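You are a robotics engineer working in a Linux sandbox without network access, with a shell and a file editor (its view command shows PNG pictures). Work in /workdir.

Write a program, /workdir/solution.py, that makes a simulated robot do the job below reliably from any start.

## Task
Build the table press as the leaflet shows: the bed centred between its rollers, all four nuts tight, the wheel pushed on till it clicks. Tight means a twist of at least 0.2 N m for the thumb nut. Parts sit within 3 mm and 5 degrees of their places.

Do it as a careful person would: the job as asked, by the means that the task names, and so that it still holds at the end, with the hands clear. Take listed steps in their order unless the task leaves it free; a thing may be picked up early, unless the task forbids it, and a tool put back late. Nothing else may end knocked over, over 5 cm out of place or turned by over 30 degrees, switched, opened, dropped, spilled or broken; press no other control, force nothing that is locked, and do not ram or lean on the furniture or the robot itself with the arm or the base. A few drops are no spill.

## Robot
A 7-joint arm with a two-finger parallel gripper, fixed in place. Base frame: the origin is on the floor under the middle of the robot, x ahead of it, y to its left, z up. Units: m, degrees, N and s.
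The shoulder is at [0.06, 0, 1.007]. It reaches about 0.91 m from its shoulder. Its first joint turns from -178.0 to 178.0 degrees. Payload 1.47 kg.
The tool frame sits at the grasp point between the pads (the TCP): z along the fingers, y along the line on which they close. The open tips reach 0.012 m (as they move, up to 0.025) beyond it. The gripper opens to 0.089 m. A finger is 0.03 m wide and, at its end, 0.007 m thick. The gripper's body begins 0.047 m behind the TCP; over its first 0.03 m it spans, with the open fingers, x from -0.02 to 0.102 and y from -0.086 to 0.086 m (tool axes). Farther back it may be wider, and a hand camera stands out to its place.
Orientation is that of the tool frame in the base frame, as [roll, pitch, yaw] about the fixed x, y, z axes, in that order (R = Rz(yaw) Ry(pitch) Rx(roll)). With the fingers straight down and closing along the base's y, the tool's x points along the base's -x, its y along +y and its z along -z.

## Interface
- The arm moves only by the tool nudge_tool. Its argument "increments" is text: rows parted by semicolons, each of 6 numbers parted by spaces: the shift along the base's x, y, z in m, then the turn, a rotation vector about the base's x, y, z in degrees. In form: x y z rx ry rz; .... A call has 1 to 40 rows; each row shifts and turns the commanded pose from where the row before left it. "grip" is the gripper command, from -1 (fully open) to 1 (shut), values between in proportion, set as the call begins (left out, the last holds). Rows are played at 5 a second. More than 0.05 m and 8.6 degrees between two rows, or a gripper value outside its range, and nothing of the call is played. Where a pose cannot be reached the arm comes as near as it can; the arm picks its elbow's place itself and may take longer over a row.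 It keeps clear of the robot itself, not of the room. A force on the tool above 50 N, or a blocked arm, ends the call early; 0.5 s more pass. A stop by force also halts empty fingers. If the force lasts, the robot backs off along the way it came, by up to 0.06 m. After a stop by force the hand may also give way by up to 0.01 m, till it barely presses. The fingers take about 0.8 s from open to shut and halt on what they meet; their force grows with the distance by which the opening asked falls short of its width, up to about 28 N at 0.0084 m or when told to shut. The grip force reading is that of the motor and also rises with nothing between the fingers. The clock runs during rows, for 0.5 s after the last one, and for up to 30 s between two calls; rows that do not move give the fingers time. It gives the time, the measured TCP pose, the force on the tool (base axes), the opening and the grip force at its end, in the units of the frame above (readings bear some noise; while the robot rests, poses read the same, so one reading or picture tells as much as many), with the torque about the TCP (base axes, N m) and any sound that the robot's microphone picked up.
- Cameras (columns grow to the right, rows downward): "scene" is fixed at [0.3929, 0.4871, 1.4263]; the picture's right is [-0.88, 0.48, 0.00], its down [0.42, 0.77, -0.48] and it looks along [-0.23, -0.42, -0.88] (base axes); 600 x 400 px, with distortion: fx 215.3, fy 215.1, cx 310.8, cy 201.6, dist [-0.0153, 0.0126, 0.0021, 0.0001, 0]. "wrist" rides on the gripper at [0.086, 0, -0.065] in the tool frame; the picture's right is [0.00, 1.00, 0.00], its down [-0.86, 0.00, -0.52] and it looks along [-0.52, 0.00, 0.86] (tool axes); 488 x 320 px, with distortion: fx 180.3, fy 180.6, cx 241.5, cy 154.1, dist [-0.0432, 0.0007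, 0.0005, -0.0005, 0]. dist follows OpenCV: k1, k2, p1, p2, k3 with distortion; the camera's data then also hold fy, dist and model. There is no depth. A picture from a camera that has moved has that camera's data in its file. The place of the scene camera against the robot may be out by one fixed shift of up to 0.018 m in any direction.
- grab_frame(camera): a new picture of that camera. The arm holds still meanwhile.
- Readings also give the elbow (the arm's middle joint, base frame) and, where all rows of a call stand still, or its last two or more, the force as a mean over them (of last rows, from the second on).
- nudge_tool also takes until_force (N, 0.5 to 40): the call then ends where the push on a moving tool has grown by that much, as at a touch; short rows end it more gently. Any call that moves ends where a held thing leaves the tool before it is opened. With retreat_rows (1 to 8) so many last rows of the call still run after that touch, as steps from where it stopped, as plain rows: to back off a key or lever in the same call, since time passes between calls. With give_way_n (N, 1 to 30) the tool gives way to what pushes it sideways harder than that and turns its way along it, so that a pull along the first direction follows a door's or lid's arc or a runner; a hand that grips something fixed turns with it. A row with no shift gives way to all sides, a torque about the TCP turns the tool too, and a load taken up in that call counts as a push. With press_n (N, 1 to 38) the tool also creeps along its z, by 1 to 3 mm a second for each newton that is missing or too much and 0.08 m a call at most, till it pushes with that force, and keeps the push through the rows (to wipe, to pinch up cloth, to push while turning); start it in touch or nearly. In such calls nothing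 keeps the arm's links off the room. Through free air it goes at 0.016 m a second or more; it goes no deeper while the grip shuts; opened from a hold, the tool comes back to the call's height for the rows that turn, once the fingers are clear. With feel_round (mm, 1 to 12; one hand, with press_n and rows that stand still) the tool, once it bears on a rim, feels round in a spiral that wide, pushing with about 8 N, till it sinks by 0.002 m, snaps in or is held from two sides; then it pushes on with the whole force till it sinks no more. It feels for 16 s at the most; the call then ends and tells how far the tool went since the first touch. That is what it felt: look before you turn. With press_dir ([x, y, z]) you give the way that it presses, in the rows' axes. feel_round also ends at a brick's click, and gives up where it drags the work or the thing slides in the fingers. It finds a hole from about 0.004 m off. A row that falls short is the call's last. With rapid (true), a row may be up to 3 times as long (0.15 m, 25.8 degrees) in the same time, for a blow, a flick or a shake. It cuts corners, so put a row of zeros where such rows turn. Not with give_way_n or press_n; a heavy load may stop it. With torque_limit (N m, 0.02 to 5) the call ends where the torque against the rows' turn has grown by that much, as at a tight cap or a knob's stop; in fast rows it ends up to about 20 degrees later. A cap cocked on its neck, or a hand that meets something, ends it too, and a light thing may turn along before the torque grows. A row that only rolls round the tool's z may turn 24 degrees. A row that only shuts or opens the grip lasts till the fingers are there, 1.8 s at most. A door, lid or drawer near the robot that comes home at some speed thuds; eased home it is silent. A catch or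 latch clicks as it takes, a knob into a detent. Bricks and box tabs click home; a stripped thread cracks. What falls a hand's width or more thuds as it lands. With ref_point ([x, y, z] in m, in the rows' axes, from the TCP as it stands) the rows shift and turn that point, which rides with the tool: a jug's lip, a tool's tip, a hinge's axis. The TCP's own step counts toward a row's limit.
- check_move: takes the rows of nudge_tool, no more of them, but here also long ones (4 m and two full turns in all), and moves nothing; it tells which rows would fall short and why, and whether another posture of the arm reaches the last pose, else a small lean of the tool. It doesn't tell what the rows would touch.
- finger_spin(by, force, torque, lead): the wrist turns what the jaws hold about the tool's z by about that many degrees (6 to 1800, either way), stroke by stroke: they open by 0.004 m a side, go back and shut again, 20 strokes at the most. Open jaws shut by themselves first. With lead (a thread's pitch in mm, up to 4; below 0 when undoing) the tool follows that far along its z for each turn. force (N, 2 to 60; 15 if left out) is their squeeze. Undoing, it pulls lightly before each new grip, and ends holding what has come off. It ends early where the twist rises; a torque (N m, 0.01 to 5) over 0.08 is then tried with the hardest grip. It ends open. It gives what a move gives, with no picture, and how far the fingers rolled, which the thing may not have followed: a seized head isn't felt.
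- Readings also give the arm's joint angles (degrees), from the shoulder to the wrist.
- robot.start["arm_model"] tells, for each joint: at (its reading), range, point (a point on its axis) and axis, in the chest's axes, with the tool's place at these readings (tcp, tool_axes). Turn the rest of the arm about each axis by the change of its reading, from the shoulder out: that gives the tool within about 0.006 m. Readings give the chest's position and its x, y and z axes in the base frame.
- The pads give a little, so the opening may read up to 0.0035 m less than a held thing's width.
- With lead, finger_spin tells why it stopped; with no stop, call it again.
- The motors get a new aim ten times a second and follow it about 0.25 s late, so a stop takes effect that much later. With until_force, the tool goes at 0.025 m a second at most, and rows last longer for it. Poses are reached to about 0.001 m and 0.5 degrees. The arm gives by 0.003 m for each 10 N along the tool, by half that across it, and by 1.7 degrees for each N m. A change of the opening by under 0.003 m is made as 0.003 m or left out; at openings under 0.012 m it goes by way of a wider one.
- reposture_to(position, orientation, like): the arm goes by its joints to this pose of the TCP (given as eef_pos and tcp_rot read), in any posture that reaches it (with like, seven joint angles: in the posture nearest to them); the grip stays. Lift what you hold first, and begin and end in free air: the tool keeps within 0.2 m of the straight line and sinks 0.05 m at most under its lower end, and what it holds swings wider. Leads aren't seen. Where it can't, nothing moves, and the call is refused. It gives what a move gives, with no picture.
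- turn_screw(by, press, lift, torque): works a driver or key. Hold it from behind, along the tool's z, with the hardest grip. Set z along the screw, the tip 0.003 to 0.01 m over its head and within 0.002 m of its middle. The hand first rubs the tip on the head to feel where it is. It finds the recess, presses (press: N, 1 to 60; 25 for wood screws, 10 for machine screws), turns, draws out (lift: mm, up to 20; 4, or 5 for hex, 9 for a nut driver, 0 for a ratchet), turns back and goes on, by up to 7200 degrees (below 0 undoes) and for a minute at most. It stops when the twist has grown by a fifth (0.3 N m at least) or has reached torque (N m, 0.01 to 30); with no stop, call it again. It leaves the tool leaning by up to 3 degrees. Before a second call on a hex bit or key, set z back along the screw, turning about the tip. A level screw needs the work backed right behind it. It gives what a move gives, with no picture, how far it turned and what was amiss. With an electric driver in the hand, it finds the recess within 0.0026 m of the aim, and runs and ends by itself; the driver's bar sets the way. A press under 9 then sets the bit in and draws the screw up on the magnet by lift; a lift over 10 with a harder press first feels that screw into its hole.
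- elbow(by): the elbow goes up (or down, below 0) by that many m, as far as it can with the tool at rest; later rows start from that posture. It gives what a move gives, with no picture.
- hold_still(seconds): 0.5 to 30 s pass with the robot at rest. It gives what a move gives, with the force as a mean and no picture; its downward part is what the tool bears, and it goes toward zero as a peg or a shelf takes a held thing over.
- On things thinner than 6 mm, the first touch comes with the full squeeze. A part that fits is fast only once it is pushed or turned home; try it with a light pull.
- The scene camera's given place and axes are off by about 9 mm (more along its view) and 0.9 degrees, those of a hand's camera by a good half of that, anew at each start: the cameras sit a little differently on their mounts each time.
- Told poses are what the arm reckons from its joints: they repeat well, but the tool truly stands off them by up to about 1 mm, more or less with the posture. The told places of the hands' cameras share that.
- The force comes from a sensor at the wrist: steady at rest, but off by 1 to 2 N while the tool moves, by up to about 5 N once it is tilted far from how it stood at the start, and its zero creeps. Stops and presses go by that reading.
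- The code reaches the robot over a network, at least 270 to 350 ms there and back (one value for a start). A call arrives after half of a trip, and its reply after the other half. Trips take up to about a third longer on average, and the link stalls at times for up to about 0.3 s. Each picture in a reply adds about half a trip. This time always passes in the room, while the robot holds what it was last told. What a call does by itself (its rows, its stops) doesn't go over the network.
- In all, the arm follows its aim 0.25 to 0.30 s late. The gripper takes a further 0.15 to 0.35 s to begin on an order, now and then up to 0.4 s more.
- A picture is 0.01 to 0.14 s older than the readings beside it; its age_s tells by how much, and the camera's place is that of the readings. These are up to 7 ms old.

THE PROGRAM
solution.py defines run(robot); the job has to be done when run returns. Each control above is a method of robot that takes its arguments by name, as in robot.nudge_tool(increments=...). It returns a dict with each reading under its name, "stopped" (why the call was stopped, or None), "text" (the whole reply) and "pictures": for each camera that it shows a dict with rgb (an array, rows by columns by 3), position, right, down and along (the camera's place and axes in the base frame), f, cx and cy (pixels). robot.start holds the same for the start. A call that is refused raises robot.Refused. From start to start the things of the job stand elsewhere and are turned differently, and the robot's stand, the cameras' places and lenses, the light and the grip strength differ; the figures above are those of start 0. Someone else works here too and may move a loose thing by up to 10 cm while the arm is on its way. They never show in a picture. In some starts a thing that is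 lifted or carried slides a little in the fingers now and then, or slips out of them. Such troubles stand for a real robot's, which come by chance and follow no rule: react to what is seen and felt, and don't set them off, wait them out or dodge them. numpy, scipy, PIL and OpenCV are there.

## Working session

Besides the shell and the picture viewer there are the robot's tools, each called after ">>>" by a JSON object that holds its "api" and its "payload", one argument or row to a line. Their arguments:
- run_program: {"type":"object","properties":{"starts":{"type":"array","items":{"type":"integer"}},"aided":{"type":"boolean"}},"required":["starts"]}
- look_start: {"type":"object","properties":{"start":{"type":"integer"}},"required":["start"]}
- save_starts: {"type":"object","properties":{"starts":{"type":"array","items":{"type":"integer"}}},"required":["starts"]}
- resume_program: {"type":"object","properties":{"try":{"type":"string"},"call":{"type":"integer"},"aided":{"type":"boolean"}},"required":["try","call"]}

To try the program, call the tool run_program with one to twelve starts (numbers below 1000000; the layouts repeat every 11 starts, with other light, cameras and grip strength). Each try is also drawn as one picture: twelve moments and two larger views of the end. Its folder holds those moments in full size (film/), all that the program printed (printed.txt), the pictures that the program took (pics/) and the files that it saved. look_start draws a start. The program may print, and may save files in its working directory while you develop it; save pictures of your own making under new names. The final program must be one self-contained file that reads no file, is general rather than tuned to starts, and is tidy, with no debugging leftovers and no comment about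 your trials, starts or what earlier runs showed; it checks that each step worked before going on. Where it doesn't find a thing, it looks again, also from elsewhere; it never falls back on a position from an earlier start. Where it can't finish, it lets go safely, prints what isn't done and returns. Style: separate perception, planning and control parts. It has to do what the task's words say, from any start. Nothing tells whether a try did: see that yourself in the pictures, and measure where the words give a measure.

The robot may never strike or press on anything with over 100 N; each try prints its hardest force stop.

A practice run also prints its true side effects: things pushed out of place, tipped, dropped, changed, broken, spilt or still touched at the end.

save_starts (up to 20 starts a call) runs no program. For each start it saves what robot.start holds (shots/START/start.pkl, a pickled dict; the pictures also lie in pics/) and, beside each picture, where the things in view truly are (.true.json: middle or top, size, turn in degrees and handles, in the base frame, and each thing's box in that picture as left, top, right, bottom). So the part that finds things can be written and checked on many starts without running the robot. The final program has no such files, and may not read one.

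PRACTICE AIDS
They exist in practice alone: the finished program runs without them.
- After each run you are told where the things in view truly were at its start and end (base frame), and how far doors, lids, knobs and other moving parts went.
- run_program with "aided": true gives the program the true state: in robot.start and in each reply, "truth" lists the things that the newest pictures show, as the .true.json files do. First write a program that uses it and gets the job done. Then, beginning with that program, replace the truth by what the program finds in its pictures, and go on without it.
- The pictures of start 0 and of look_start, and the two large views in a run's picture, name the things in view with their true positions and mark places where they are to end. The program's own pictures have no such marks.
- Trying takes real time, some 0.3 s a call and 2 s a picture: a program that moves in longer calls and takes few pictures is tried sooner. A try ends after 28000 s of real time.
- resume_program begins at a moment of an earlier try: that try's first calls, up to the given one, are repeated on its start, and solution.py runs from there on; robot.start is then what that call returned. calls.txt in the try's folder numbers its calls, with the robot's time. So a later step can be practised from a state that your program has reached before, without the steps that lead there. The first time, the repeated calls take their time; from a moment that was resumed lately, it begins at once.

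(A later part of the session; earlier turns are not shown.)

```bash
cd /workdir/dev; cat src/f_plan.py
```

```text
# =============================================================================
# 3. Planning
# =============================================================================

CRUISING_HEIGHT = BENCH_HEIGHT + 0.165      # the hand travels above all that may stand on the bench
CARRYING_ROOM = 0.02                        # but it keeps a load this close over what is below
BACK_OFF = 0.05                             # from where the hand goes straight in to a grasp
NEAR_MISS = 1.2 * MM                        # the least room that the fingers should leave
GRAZING = -2 * MM                           # and the least where a loose part can't be had otherwise
DETOURS = [(0, 0), (0, 0.04), (0.04, 0.09), (0.04, -0.04), (0.08, 0.16), (0.14, 0.24)]     # farther up, and inward
MAST_BEARING = 112                          # where the arm would meet the scene camera's mast
UNREACHABLE = 1000.0


def obstacles(room, *without):
    return BENCH + room.solids(*without).boxed()


def room_left(solids, poses, others, enough=0.03):
    """The room that some solids leave to others at each of many poses."""
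    poses = np.reshape(poses, (-1, 4, 4))
    return solids.at_each(poses).gaps(others, enough).reshape(len(poses), len(solids)).min(1)


class Kinematics:
    """The arm with its elbow up, in the upright plane through the shoulder and the wrist."""

    def __init__(self, model, chest, tool, mast_side):
        self.home, self.limits, self.tool = np.array(model['at']), np.array(model['range']), tool
        self.limits[0, int(mast_side > 0)] = mast_side * MAST_BEARING
        self.points, self.axes = carry(chest, model['point']), unit(model['axis']) @ chest[:3, :3].T
        self.shoulder = self.points[0]

    def chain(self, angles):
        """For rows of joint angles: the tool's poses, and the joints' places and axes."""
        turned = np.radians(np.reshape(angles, (-1, 7)) - self.home)[..., None, None]
        motion, points, axes = np.tile(np.eye(4), (len(turned), 1, 1)), [], []
        for k, (point, axis) in enumerate(zip(self.points, self.axes)):
            points.append(motion[:, :3, :3] @ point + motion[:, :3, 3])
            axes.append(motion[:, :3, :3] @ axis)
            spin = np.zeros((4, 4))
            spin[:3, :3] = np.cross(np.eye(3), axis)
            spin[:3, 3] = np.cross(point, axis)
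            motion = motion @ (np.eye(4) + np.sin(turned[:, k]) * spin + (1 - np.cos(turned[:, k])) * (spin @ spin))
        return motion @ self.tool, np.stack(points, 1), np.stack(axes, 1)

    def solve(self, tools):
        """Joint angles for tool poses, and how awkward each posture is."""
        tools = np.reshape(tools, (-1, 4, 4))
        wrist = tools[:, :3, 3] - 0.25 * tools[:, :3, 2] - self.shoulder
        facing = np.degrees(np.arctan2(wrist[:, 1], wrist[:, 0]))
        roll = np.degrees(np.arctan2(tools[:, 1, 0] + tools[:, 0, 1], tools[:, 0, 0] - tools[:, 1, 1]))
        angles = np.tile([0.0, 15, 0, 85, 0, 70, 0], (len(tools), 1))
        angles[:, 0], angles[:, 6] = facing, wrap(facing - roll)
        free = [0, 1, 3, 4, 5, 6]
        for _ in range(16):
            reached, points, axes = self.chain(angles)
            swing = np.cross(reached[:, :3, :3], tools[:, :3, :3], axis=1).sum(2) / 2
            miss = np.c_[tools[:, :3, 3] - reached[:, :3, 3], 0.3 * swing]
            effect = np.concatenate([np.cross(axes, reached[:, None, :3, 3] - points), 0.3 * axes], 2)[:, free]
            step = np.degrees(np.linalg.solve(effect @ np.swapaxes(effect, 1, 2) + 1e-4 * np.eye(6), effect @ miss[..., None]))[..., 0]
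            angles[:, free] += step / np.maximum(np.abs(step).max(1, keepdims=True) / 25, 1)
        angles[:, 6] = wrap(angles[:, 6])
        elbow, twisted, bent, rolled = angles[:, 3], np.abs(angles[:, 4]), angles[:, 5], np.abs(angles[:, 6])
        excess = np.array([(70 - elbow) / 35, (twisted - 40) / 40, (40 - bent) / 25, (bent - 125) / 25, (rolled - 100) / 45])
        lean = np.degrees(np.arccos(np.clip(-tools[:, 2, 2], -1, 1)))
        awkward = (np.maximum(excess, 0) ** 2).sum(0) + (lean / 45) ** 2
        possible = ((np.linalg.norm(miss, axis=1) < 0.2 * MM) & (elbow > 36) & (bent > 12) & (rolled < 170)
                    & (angles > self.limits[:, 0] + 4).all(1) & (angles < self.limits[:, 1] - 4).all(1))
        return angles, np.where(possible, awkward, UNREACHABLE)

    def forearm_room(self, angles, others):
        """The room that the forearm and the wrist's bend leave, for rows of joint angles."""
        _, points, axes = self.chain(angles)
        along, across = axes[:, 4], axes[:, 5]
        wrists = np.tile(np.eye(4), (len(points), 1, 1))
        wrists[:, :3] = np.stack([np.cross(across, along), across, along, points[:, 4]], -1)
        return room_left(box(100, 100, (-380, 0)) + box(110, 150, 110), wrists, others)

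    def outward(self, point):
        return unit((point - self.shoulder) * [1, 1, 0])


# ---- paths ----

def lowest(solids, tool):
    return -solids.at(tool).extent(-Z)


def eased(rows):
    """Shares of a way of so many rows at full speed, easing in and out."""
    return (1 - np.cos(np.linspace(0, np.pi, int(1.7 * rows) + 3))) / 2


def line(arm, start, goal, step=0.04):
    """Tool poses and joint angles along a straight leg."""
    tools = np.array([blend(start, goal, share) for share in eased(distance(start, goal) / step)])
    return tools, arm.solve(tools)[0]


def swing(arm, start, goal, step=0.04):
    """Tool poses and joint angles along a leg on which all the joints turn evenly."""
    first, last = arm.solve([start, goal])[0]
    tools = arm.chain(np.linspace(first, last, 6))[0]
    rows = sum(max(distance(a, b), angle(a, b) * 0.0053) for a, b in zip(tools, tools[1:])) / step
    angles = first + eased(rows)[:, None] * (last - first)
    return arm.chain(angles)[0], angles


def plan_route(arm, start, goal, body, others):
    """Legs, each a row of tool poses, along which the hand and its load clear everything; or None."""
    def spare(tools, angles):
        return min(room_left(body, tools, others).min(), arm.forearm_room(angles, others).min())

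    def ways_up(tool, margin):
        """Clear ways to the cruising height, as (rank, bend, top): straight up to the bend, and on from there."""
        rise = max(CRUISING_HEIGHT - lowest(body, tool), 0)
        bends = np.array([shift(share * rise * Z) @ tool for share in (0, 0.35, 0.7)])
        tops = np.array([shift((rise + extra) * Z - inward * arm.outward(tool[:3, 3])) @ tool for extra, inward in DETOURS])
        bends = [bend for bend in bends[arm.solve(bends)[1] < UNREACHABLE] if spare(*line(arm, tool, bend, 0.02)) >= margin]
        for rank in np.flatnonzero(arm.solve(tops)[1] < UNREACHABLE):
            clear = (bend for bend in bends or [tool] if spare(*line(arm, bend, tops[rank], 0.02)) >= margin)
            yield from ((rank, bend, tops[rank]) for bend in itertools.islice(clear, 1))

    ends = np.array([spare(tool, arm.solve(tool)[0]) for tool in (start, goal)])
    for caution in (1, 0.4):
        margins = np.minimum(0.015, ends - 0.3 * np.abs(ends) - 1 * MM)
        margins = np.minimum(margins, caution * margins)
        if distance(start, goal) < 0.2 and spare(*swing(arm, start, goal, 0.02)) >= margins.min():
            return [swing(arm, start, goal)[0]]
        pairs = itertools.product(ways_up(start, margins[0]), ways_up(goal, margins[1]))
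        for (_, leaving, up), (_, coming, down) in sorted(pairs, key=lambda pair: pair[0][0] + pair[1][0]):
            if spare(*swing(arm, up, down, 0.02)) >= 0.008 + 0.014 * caution:
                legs = [line(arm, start, leaving), line(arm, leaving, up), swing(arm, up, down),
                        line(arm, down, coming), line(arm, coming, goal)]
                return [tools for tools, angles in legs if np.ptp(angles, axis=0).max() > 0.05]
    return None


def sidestep(tool, body, others):
    """The pose at or beside one, and within a straight move of it, that has the most room above it."""
    def spare(start, goal):
        return room_left(body, straight(start, goal, 0.008), others, 0.01).min()

    here = room_left(body, tool, others, 0.005)[0]
    steps = [shift(side * far) @ tool for far in (0, 0.025, 0.05) for side in ring(1, 0.5)]
    return max((step for step in steps if spare(tool, step) > here - 1 * MM), key=lambda step: spare(step, shift(0.12 * Z) @ step))


def safest_track(arm, room, thing, start, goal):
    """Spots from one to another, over which a thing that slips has the least fall and stays at hand."""
    cells, radius = room.cells[::3, ::3], thing.part.shape.radius
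    spots, below = at_height(cells, 0), room.solids(thing, BOARD)
    tall = sum(below.cross(spots + height * Z, spots + Z).any(1) for height in (0.01, 0.04, 0.07, 0.1)).reshape(cells.shape[:2])
    tall = ndimage.gaussian_filter(ndimage.maximum_filter(1.0 * tall, 2 * int(radius / (4 * CELL)) + 3), 1.2)
    brink = np.maximum(0.05 + radius / 2 - room.inland[::3, ::3], 0)
    remote = np.maximum(np.abs(np.linalg.norm(cells - arm.shoulder[:2], axis=-1) - 0.52) - 0.2, 0)
    risk = 1 + 2 * tall + 100 * brink + 40 * remote
    first, last = (np.unravel_index(np.linalg.norm(cells - end[:2], axis=-1).argmin(), risk.shape) for end in (start, goal))
    steps, total = list(itertools.product((-1, 0, 1), repeat=2)), np.full(risk.shape, np.inf)
    total[last] = 0
    for _ in total:
        total = np.min([np.roll(total, step, (0, 1)) + risk * np.hypot(*step) for step in steps], axis=0)
    track = [first]
    while track[-1] != last:
        track.append(min((tuple(np.add(track[-1], step) % len(total)) for step in steps), key=total.__getitem__))
    smooth = ndimage.gaussian_filter1d(cells[tuple(np.transpose(track))], 1.5, axis=0, mode='nearest')
    return np.vstack([start[:2], smooth[1:-1], goal[:2]])


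def skimming(tools, body, others):
    """A row of tool poses, each sunk or raised till the hand and its load keep close over what is below."""
    start, goal, tools, along = tools[0], tools[-1], tools.copy(), np.arange(len(tools)) * 6 * MM
    ends = room_left(body, [start, goal], others) - 1 * MM
    margins = np.minimum(CARRYING_ROOM, np.minimum(ends[0] + 0.5 * along, ends[1] + 0.5 * along[::-1]))
    needed = np.full(len(tools), BENCH_HEIGHT + 0.4)
    for step in 0.2 / 2 ** np.arange(8):
        tools[:, 2, 3] = needed - step
        needed -= step * (room_left(body, tools, others) >= margins)
    needed[[0, -1]] = start[2, 3], goal[2, 3]
    tools[:, 2, 3] = (needed - 2 * np.abs(along[:, None] - along)).max(1)
    return np.array([start, *straight(start, tools[0], 0.01), *tools[1:-1], *straight(goal, tools[-1], 0.01)[::-1], goal])


def plan_carry(arm, room, thing, start, goal, body):
    """One low leg for a thing in the fingers, as near to the safest track as the arm can keep; or None."""
    others, middle = obstacles(room, thing), carry(inverse(start), thing.middle)
    track = safest_track(arm, room, thing, thing.middle, carry(goal, middle))
    first, last = arm.solve([start, goal])[0]
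    count = max(2 * len(track), int(np.abs(last - first).max() / 2))
    swung = arm.chain(np.linspace(first, last, count))[0]
    aside = ndimage.zoom(track, (count / len(track), 1), order=1, mode='nearest') - (swung @ np.r_[middle, 1])[:, :2]
    for share in (1, 0.5, 0):
        tools = skimming(np.array([shift(*share * offset, 0) for offset in aside]) @ swung, body, others)
        angles, awkward = arm.solve(tools)
        spare = np.minimum(room_left(body, tools, others), arm.forearm_room(angles, others))
        if (spare.min() > min(0.008, *spare[[0, -1]] - 2 * MM) and awkward.max() < UNREACHABLE
                and np.abs(np.diff(angles, axis=0)).max() < 30):
            return [tools]
    return None


# ---- viewpoints ----

def tool_facing(outward, lean, sway=0, roll=0):
    """The tool pointing down, leaning outward and sideways, with its camera rolled from the outer side."""
    side = np.cross(Z, outward)
    return turn(side, -lean) @ turn(outward, sway) @ turn(Z, roll) @ pose(np.c_[outward, -side, -Z])


def survey_poses(arm, mount, round_number):
    """Tool poses from which the camera sweeps the bench; later rounds look from elsewhere."""
    rings = [[(0.45, 27, range(10, 90, 25)), (0.62, 36, range(92, 0, -22))],
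             [(0.52, 36, range(-25, 120, 24)), (0.66, 30, range(103, -20, -22))],
             [(0.45, 27, range(-110, 140, 30)), (0.62, 36, range(125, -120, -30))]][round_number]
    poses = []
    for radius, lean, bearings in rings:
        for bearing in bearings:
            outward = turn(Z, bearing)[:3, 0]
            tool = tool_facing(outward, lean)
            eye = arm.shoulder * [1, 1, 0] + radius * outward + (BENCH_HEIGHT + 0.37) * Z
            poses.append(shift(eye - carry(tool, mount.place[:3, 3])) @ tool)
    return poses


def viewpoints(arm, mount, point, span, body, others, count, avoid=()):
    """Tool poses from which the camera sees a point from well-spread sides."""
    outward, tools = arm.outward(point), []
    for lean, sway, roll, farther in itertools.product((-20, 0, 20, 40, 55), (-25, 0, 25), range(-120, 121, 30), (0, 0.03, 0.06, 0.11)):
        tool = tool_facing(outward, lean, sway, roll)
        tools.append((shift(point - carry(tool @ mount.place, [0, -0.1 * span, span + farther])) @ tool, farther))
    tools, farther = (np.array(column) for column in zip(*tools))
    angles, awkward = arm.solve(tools)
    eyes = (tools @ mount.place)[:, :3, 3]
    sights = unit(eyes - point)
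    cost = awkward + 14 * farther + 3 * np.maximum(0.6 - sights[:, 2], 0)
    good = np.flatnonzero(awkward < UNREACHABLE)
    good = good[room_left(body, tools[good], others) > 0.022]
    good = good[arm.forearm_room(angles[good], others) > 0.022]
    hidden = others.cross(point + 0.02 * sights[good], eyes[good])[:, ~others.grown(3 * MM).cross(point[None], point + 1e-7)[0]]
    cost[good] += 3 * hidden.any(1)
    chosen, taken = [], [unit(eye - point) for eye in avoid]
    while len(chosen) < min(count, len(good)):
        apart = np.degrees(np.arccos(np.clip(sights[good] @ np.reshape(taken, (-1, 3)).T, -1, 1))).min(1, initial=50)
        preference = 0 if taken else 0.3 * np.abs(np.abs(angles[good, 6]) - 60) / 60
        chosen.append(good[(cost[good] + preference + 4 * (1 - apart / 50) ** 2).argmin()])
        taken.append(sights[chosen[-1]])
    return [tools[k] for k in sorted(chosen, key=lambda k: angles[k, 6])]


# ---- grasps ----

ASIDE = np.r_[-48:-15:6, -12:13:3, 18:49:6] * MM        # places of the pads' middle beside that of a patch
BITES = np.r_[4:13:1.5, 15:34:4] * MM                   # and depths of their tips


@dataclass(eq=False)
class GraspFamily:
    """Grasps that differ only in where the pads lie: the tool's poses in the part's frame, and their merits."""
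    hold: Hold
    tools: np.ndarray
    shallow: np.ndarray         # a cost for a short bite
    lever: np.ndarray           # from the middle of the contact to the middle of the part
< truncated lines 266-287 >
...shape.solids.boxed()
    for hold, side, slant in itertools.product(part.holds, SIDES, np.arange(0, 360, 7.5 if part in (WHEEL, BLOCK) else 15)):
        ahead = turn(hold.axis, slant)[:3, :3] @ (X if hold.axis[2] else -Z)
        axes = np.c_[np.cross(side * hold.axis, ahead), side * hold.axis, ahead]
        spots = np.vstack([centre + list(itertools.product(*(spread(h, 1.5 * MM) for h in half * (hold.axis < 1))))
                           for centre, half in zip(hold.patch.centre, hold.patch.half)]) @ axes
        across, level, deep = spots.T
        rows = []
        for x, bite in itertools.product(across.mean() + ASIDE, BITES):
            under = np.abs(across - x) < 14 * MM
            tip = deep[under].min(initial=1) + bite
            touched = spots[under & (deep < tip - 1 * MM)]
            if len(touched) >= 6:
                tool = pose(axes, axes @ [x, level.mean(), tip - tip_reach(hold.width)])
                aside = (touched[:, 0].mean() - x) / (12 * MM)
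                rows.append((tool, hold.cost + (5 * MM / bite) ** 2 + 0.3 * aside ** 2,
                             part.shape.centroid - axes @ touched.mean(0), np.linalg.norm(touched.std(0))))
        tools, shallow, lever, span = (np.array(column) for column in zip(*rows))
        fits = room_left(hand(opened(hold.width)), going_in(tools), own, 0.003).reshape(4, -1).min(0) > NEAR_MISS
        fits &= room_left(hand(opened(hold.width, 1 * MM)), tools, own, 0.003) > 0.5 * MM
        if fits.any():
            families.append(GraspFamily(hold, tools[fits], shallow[fits], lever[fits], span[fits]))
    return families


def equal_poses(part, where, round_about=None):
    """All the poses, in steps of 15 degrees for what is round, that place a part as one pose does."""
    axis = part.round_about if round_about is None else round_about
    if axis is None:
        return np.array([where @ t for t in part.alike])
    flips = [t for t in part.alike if angle_of(t[:3, :3] @ axis, axis) > 90] + [pose()]
    return np.array([where @ t @ turn(axis, a) for t in flips for a in range(0, 360, 15)])


@dataclass(eq=False)
class Station:
    """Where a part is taken or put: its equal poses, and the straight way along which it leaves or comes."""
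    poses: np.ndarray
    way: np.ndarray
    others: Solids
    exact: bool = False         # no grasp in which the part may swivel
    spun: bool = False          # only grasps along the part's axis

    def __post_init__(self):
        self.known, self.served = {}, {}

    def reachable(self, arm, families):
        """For each family of grasps, the poses that the arm can serve, as (awkwardness, index), best first."""
        new = [family for family in families if family not in self.served]
        if new:
            tools = self.poses[None] @ np.array([family.shallowest for family in new])[:, None]
            allowed = np.array([family.hold.exact or not self.exact for family in new])
            downward = np.nonzero((tools[..., 2, 2] < (-0.99 if self.spun else -0.3)) & allowed[:, None])
            awkward = np.full(tools.shape[:2], UNREACHABLE)
            if len(downward[0]):
                awkward[downward] = arm.solve(tools[downward])[1]
            for family, row in zip(new, awkward):
                self.served[family] = sorted((cost, k) for k, cost in enumerate(row) if cost < UNREACHABLE)
        return [self.served[family] for family in families]

    def costs(self, part, family, k):
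        """What each grasp of a family costs at one of the poses, for lack of room and for the twist of the weight."""
        if (family, k) not in self.known:
            where, least = self.poses[k], NEAR_MISS if self.exact else GRAZING
            tools = where @ family.tools
            spare = room_left(hand(opened(family.hold.width)), tools, self.others, 0.005)
            if self.spun:
                spare[np.linalg.norm(family.tools[:, :2, 3], axis=1) > 1 * MM] = least
            free = np.flatnonzero(spare > least)
            if len(free):
                poses = [*going_in(tools[free])[1:], *(shift(self.way * share) @ tools[free] for share in (0.3, 0.6, 1))]
                along = room_left(hand(opened(family.hold.width)), np.array(poses), self.others, 0.005).reshape(len(poses), -1)
                spare[free] = np.minimum(spare[free], along.min(0))
            lever = np.abs(np.cross(family.lever, where[2, :3]) @ family.tools[0, :3, 1])
            twisting = (0.15 + part.weight) * (lever + 4 * MM) / family.span
            cramped = 0.4 * (1 - spare / 0.005) ** 2 + np.where(spare < NEAR_MISS, 6 + 2 * (NEAR_MISS - spare) / MM, 0)
            self.known[family, k] = np.where(spare > least, twisting + cramped, UNREACHABLE)
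        return self.known[family, k]

    def serves(self, arm, tools):
        """For each of some grasps, whether the arm can go in to it and along the way."""
        angles, awkward = arm.solve([tools, tools @ shift(0, 0, -BACK_OFF), shift(self.way) @ tools])
        good = (awkward < UNREACHABLE) & (arm.forearm_room(angles, self.others) > 0.008)
        return good.reshape(3, -1).all(0) & (np.ptp(angles[:, 6].reshape(3, -1), axis=0) < 90)


@dataclass(eq=False)
class Transfer:
    """How a part is taken from one pose to another."""
    cost: float
    hold: Hold
    grasp: np.ndarray
    source: np.ndarray
    target: np.ndarray
    lift: np.ndarray


def plan_transfer(arm, part, source, target, shunned=(), families=None, limit=30.0):
    """The best one grasp that serves two stations, but for tool poses that are shunned; or None."""
    def is_shunned(take):
        return any(angle(take, tool) < 10 and distance(take, tool) < 0.01 for tool in shunned)

    families = grasp_families(part) if families is None else families
    options = [(take + put, family, i, j)
               for family, takes, puts in zip(families, source.reachable(arm, families), target.reachable(arm, families))
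               for (take, i), (put, j) in itertools.product(takes, puts)]
    best = None
    for awkward, family, i, j in sorted(options, key=lambda option: option[0]):
        if awkward > limit - 0.3:
            break
        costs = awkward + family.shallow + source.costs(part, family, i)
        if costs.min() < limit:
            costs = costs + target.costs(part, family, j)
        cheap = [k for k in np.argsort(costs)[:24] if costs[k] < limit and not is_shunned(source.poses[i] @ family.tools[k])]
        if cheap:
            served = source.serves(arm, source.poses[i] @ family.tools[cheap]) & target.serves(arm, target.poses[j] @ family.tools[cheap])
            if served.any():
                k = cheap[served.argmax()]
                best, limit = Transfer(costs[k], family.hold, family.tools[k], source.poses[i], target.poses[j], source.way), costs[k]
    return best


def taking(part, where, others):
    """The station of a loose part, which is lifted till it is clear of what is round it."""
    rises = np.r_[0.03, 0.02, 0.01, 0.04:0.135:0.01]
    clear = room_left(part.shape.solids, [shift(rise * Z) @ where for rise in rises], others) > 0.5 * MM
    return Station(equal_poses(part, where), rises[clear.argmax()] * Z, others)


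def seating(seat, press, others):
    poses = equal_poses(seat.part, press.target(seat), Z if seat.part is WHEEL else None)
    return Station(poses, press.way(seat) * (seat.entry + 0.007), others, True, seat.part is NUT)


def staging_spots(arm, room, thing):
    """A few bare places on the bench within easy reach, the best first."""
    cells = room.cells.reshape(-1, 2)
    taken = room.solids(thing).grown(4 * MM).contain(at_height(cells, 4 * MM))
    free = room.bare & ~taken.reshape(room.bare.shape)
    margin = cv2.distanceTransform(free.astype(np.uint8), cv2.DIST_L2, 5).ravel() * CELL
    reach = np.linalg.norm(cells - arm.shoulder[:2], axis=1)
    merit = np.minimum(margin, thing.part.shape.radius + 0.045) - 0.25 * np.maximum(np.abs(reach - 0.5) - 0.08, 0)
    merit -= 0.3 * np.maximum(thing.part.shape.radius + 0.06 - room.inland.ravel(), 0)
    merit[margin < 0.7 * thing.part.shape.radius + 6 * MM] = -1
    spots = []
    while len(spots) < 3 and merit.max() > -1:
        spots.append(cells[merit.argmax()])
        merit[np.linalg.norm(cells - spots[-1], axis=1) < 0.12] = -1
    return spots


def plan_staging(arm, room, thing, target, shunned=()):
    """The first of two or three transfers by which a part reaches its target over a bare place, and their cost."""
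    part, others = thing.part, obstacles(room, thing)
    source, best = taking(part, thing.pose, others), (None, UNREACHABLE)

    def stations(spot, ups):
        poses = [shift(*spot, BENCH_HEIGHT) @ lying for lying in lying_poses(part, ups)[::4]]
        spare = room_left(part.shape.solids, np.array(poses), room.solids(thing))
        return [taking(part, where, others) for where, gap in zip(poses, spare) if gap > 5 * MM]

    def cheapest(start, middles, onward, avoid=()):
        firsts = [(plan_transfer(arm, part, start, middle, avoid), middle) for middle in middles]
        found = (None, UNREACHABLE)
        for first, middle in sorted((pair for pair in firsts if pair[0]), key=lambda pair: pair[0].cost):
            if first.cost + 3 < found[1]:
                found = min(found, (first, first.cost + onward(middle)), key=lambda pair: pair[1])
        return found

    def home(station):
        transfer = plan_transfer(arm, part, station, target)
        return transfer.cost if transfer else UNREACHABLE

    for spot in staging_spots(arm, room, thing):
        upright = stations(spot, [Z])
        found = cheapest(source, upright, home, shunned)
        if found[1] > 10 and angle_of(thing.pose[:3, 2], Z) > 45:
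            sideways = stations(spot, [up for up in part.ups if up[2] == 0])
            found = min(found, cheapest(source, sideways, lambda station: 2 + cheapest(station, upright, home)[1], shunned),
                        key=lambda pair: pair[1])
        best = min(best, found, key=lambda pair: pair[1])
        if best[1] < 12:
            break
    return best


def plan_tumble(arm, room, thing, shunned=()):
    """The transfer that leaves a part on a bare place as nearly upright as can be, to fall the rest of the way; or None."""
    part, others = thing.part, obstacles(room, thing)
    source, families = taking(part, thing.pose, others), grasp_families(part)
    families = [family for family, takes in zip(families, source.reachable(arm, families))
                if any(source.costs(part, family, k).min() < UNREACHABLE for _, k in takes)]
    for spot, limit, tilt in itertools.product(staging_spots(arm, room, thing)[:2], (16, 30), range(0, 181, 15)):
        ups = [carry(turn(Z, azimuth) @ turn(X, tilt), Z) for azimuth in range(0, 360, 45 if tilt % 180 else 360)]
        poses = np.array([shift(*spot, BENCH_HEIGHT) @ lying for lying in lying_poses(part, ups)[::4]])
        poses = poses[room_left(part.shape.solids, poses, room.solids(thing)) > 5 * MM]
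        transfer = plan_transfer(arm, part, source, Station(poses, 0.03 * Z, others), shunned, families, limit)
        if transfer:
            return transfer
    return None


def plan_fetch(arm, room, thing, target, shunned=()):
    """The next transfer that brings a thing nearer to its target, and whether it ends there; or None."""
    direct = plan_transfer(arm, thing.part, taking(thing.part, thing.pose, obstacles(room, thing)), target, shunned)
    if direct is None or direct.cost > 6:
        staged, cost = plan_staging(arm, room, thing, target, shunned)
        if staged and (direct is None or cost < direct.cost):
            return staged, False
    return (direct, True) if direct else (plan_tumble(arm, room, thing, shunned), False)


def plan_parking(arm, room, thing, held, body):
    """A pose on a bare place in which a thing can be set down as it is held; or None."""
    others = obstacles(room, thing)
    for spot in staging_spots(arm, room, thing):
        poses = np.array([shift(*spot, BENCH_HEIGHT) @ turn(Z, yaw) @ lying_poses(thing.part, [up])[0]
                          for up in thing.part.ups[:thing.part.usual_ups] for yaw in range(0, 360, 15)])
        poses = np.array([nearest_alike(thing.part, where, turn(Z, heading(where[:3, 0]) - heading(thing.pose[:3, 0])) @ thing.pose)
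                          for where in poses])
        tools = poses @ inverse(held)
        cost = arm.solve(tools)[1] + 40 * (room_left(body, tools, others) < 0.5 * MM)
        cost += 40 * (room_left(thing.part.shape.solids, poses, room.solids(thing)) < 4 * MM)
        if cost.min() < 40:
            return poses[cost.argmin()]
    return None


def plan_elbow_room(arm, room, press, tool, body):
    """Poses along which the hand can draw the press till the wheel's seat is within its reach; none if it already is."""
    start, seat = press.base.pose, SEATS[-1]
    finished = joined([BASE.shape.solids] + [other.part.shape.solids.at(other.place) for other in SEATS[:-1]]).boxed()
    staying, loose = BENCH + solids_of(room.all(LEAFLET, BOARD)), room.solids(*press.things)
    sources = [taking(WHEEL, wheel.pose, staying) for wheel in room.all(WHEEL)]
    moves = sorted(itertools.product((0, -0.025, -0.045, -0.065, -0.085), (0, 0.02, -0.02), (0, 14, -14, 27, -27)),
                   key=lambda move: np.hypot(*move[:2]) + abs(move[2]) * MM)
    best = (UNREACHABLE, [])
    for source, (x, y, yaw) in itertools.product(sources, moves):
        where = start @ shift(x, y, 0) @ turn(Z, yaw)
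        path = straight(start, where, 3 * MM, 1.5) if x or y or yaw else []
        effort = 4 * bool(path) + 40 * np.hypot(x, y)
        if effort + 3 > best[0]:
            break
        if path:
            tools = np.array(path) @ inverse(start) @ tool
            if (room_left(BASE.shape.solids, path[1:], loose).min() < min(4 * MM, room_left(BASE.shape.solids, start, loose)[0])
                    or room_left(body, tools, loose).min() < 4 * MM or arm.solve(tools)[1].max() > 10
                    or room.inside_edge(BASE.shape.solids.at(where).centre).min() < 0.025):
                continue
        target = Station(equal_poses(WHEEL, where @ seat.place, Z), where[:3, :3] @ seat.way * (seat.entry + 0.012),
                         staying.grown(2 * MM) + finished.at(where), True)
        transfer = plan_transfer(arm, WHEEL, source, target)
        if transfer and transfer.cost + effort < best[0]:
            best = (transfer.cost + effort, path)
    return best[1]


def search_pattern(directions):
    """Shifts, the smallest first, among which a part that has missed a gap finds it."""
    if len(directions) == 1:
        return [directions[0] * side * step * 0.6 * MM for step in range(1, 6) for side in SIDES]
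    rings = ((0.8, 6), (1.6, 12), (2.5, 16))
    return [radius * MM * (np.cos(a) * directions[0] + np.sin(a) * directions[1])
            for radius, count in rings for a in np.arange(count) * 2 * np.pi / count]
```

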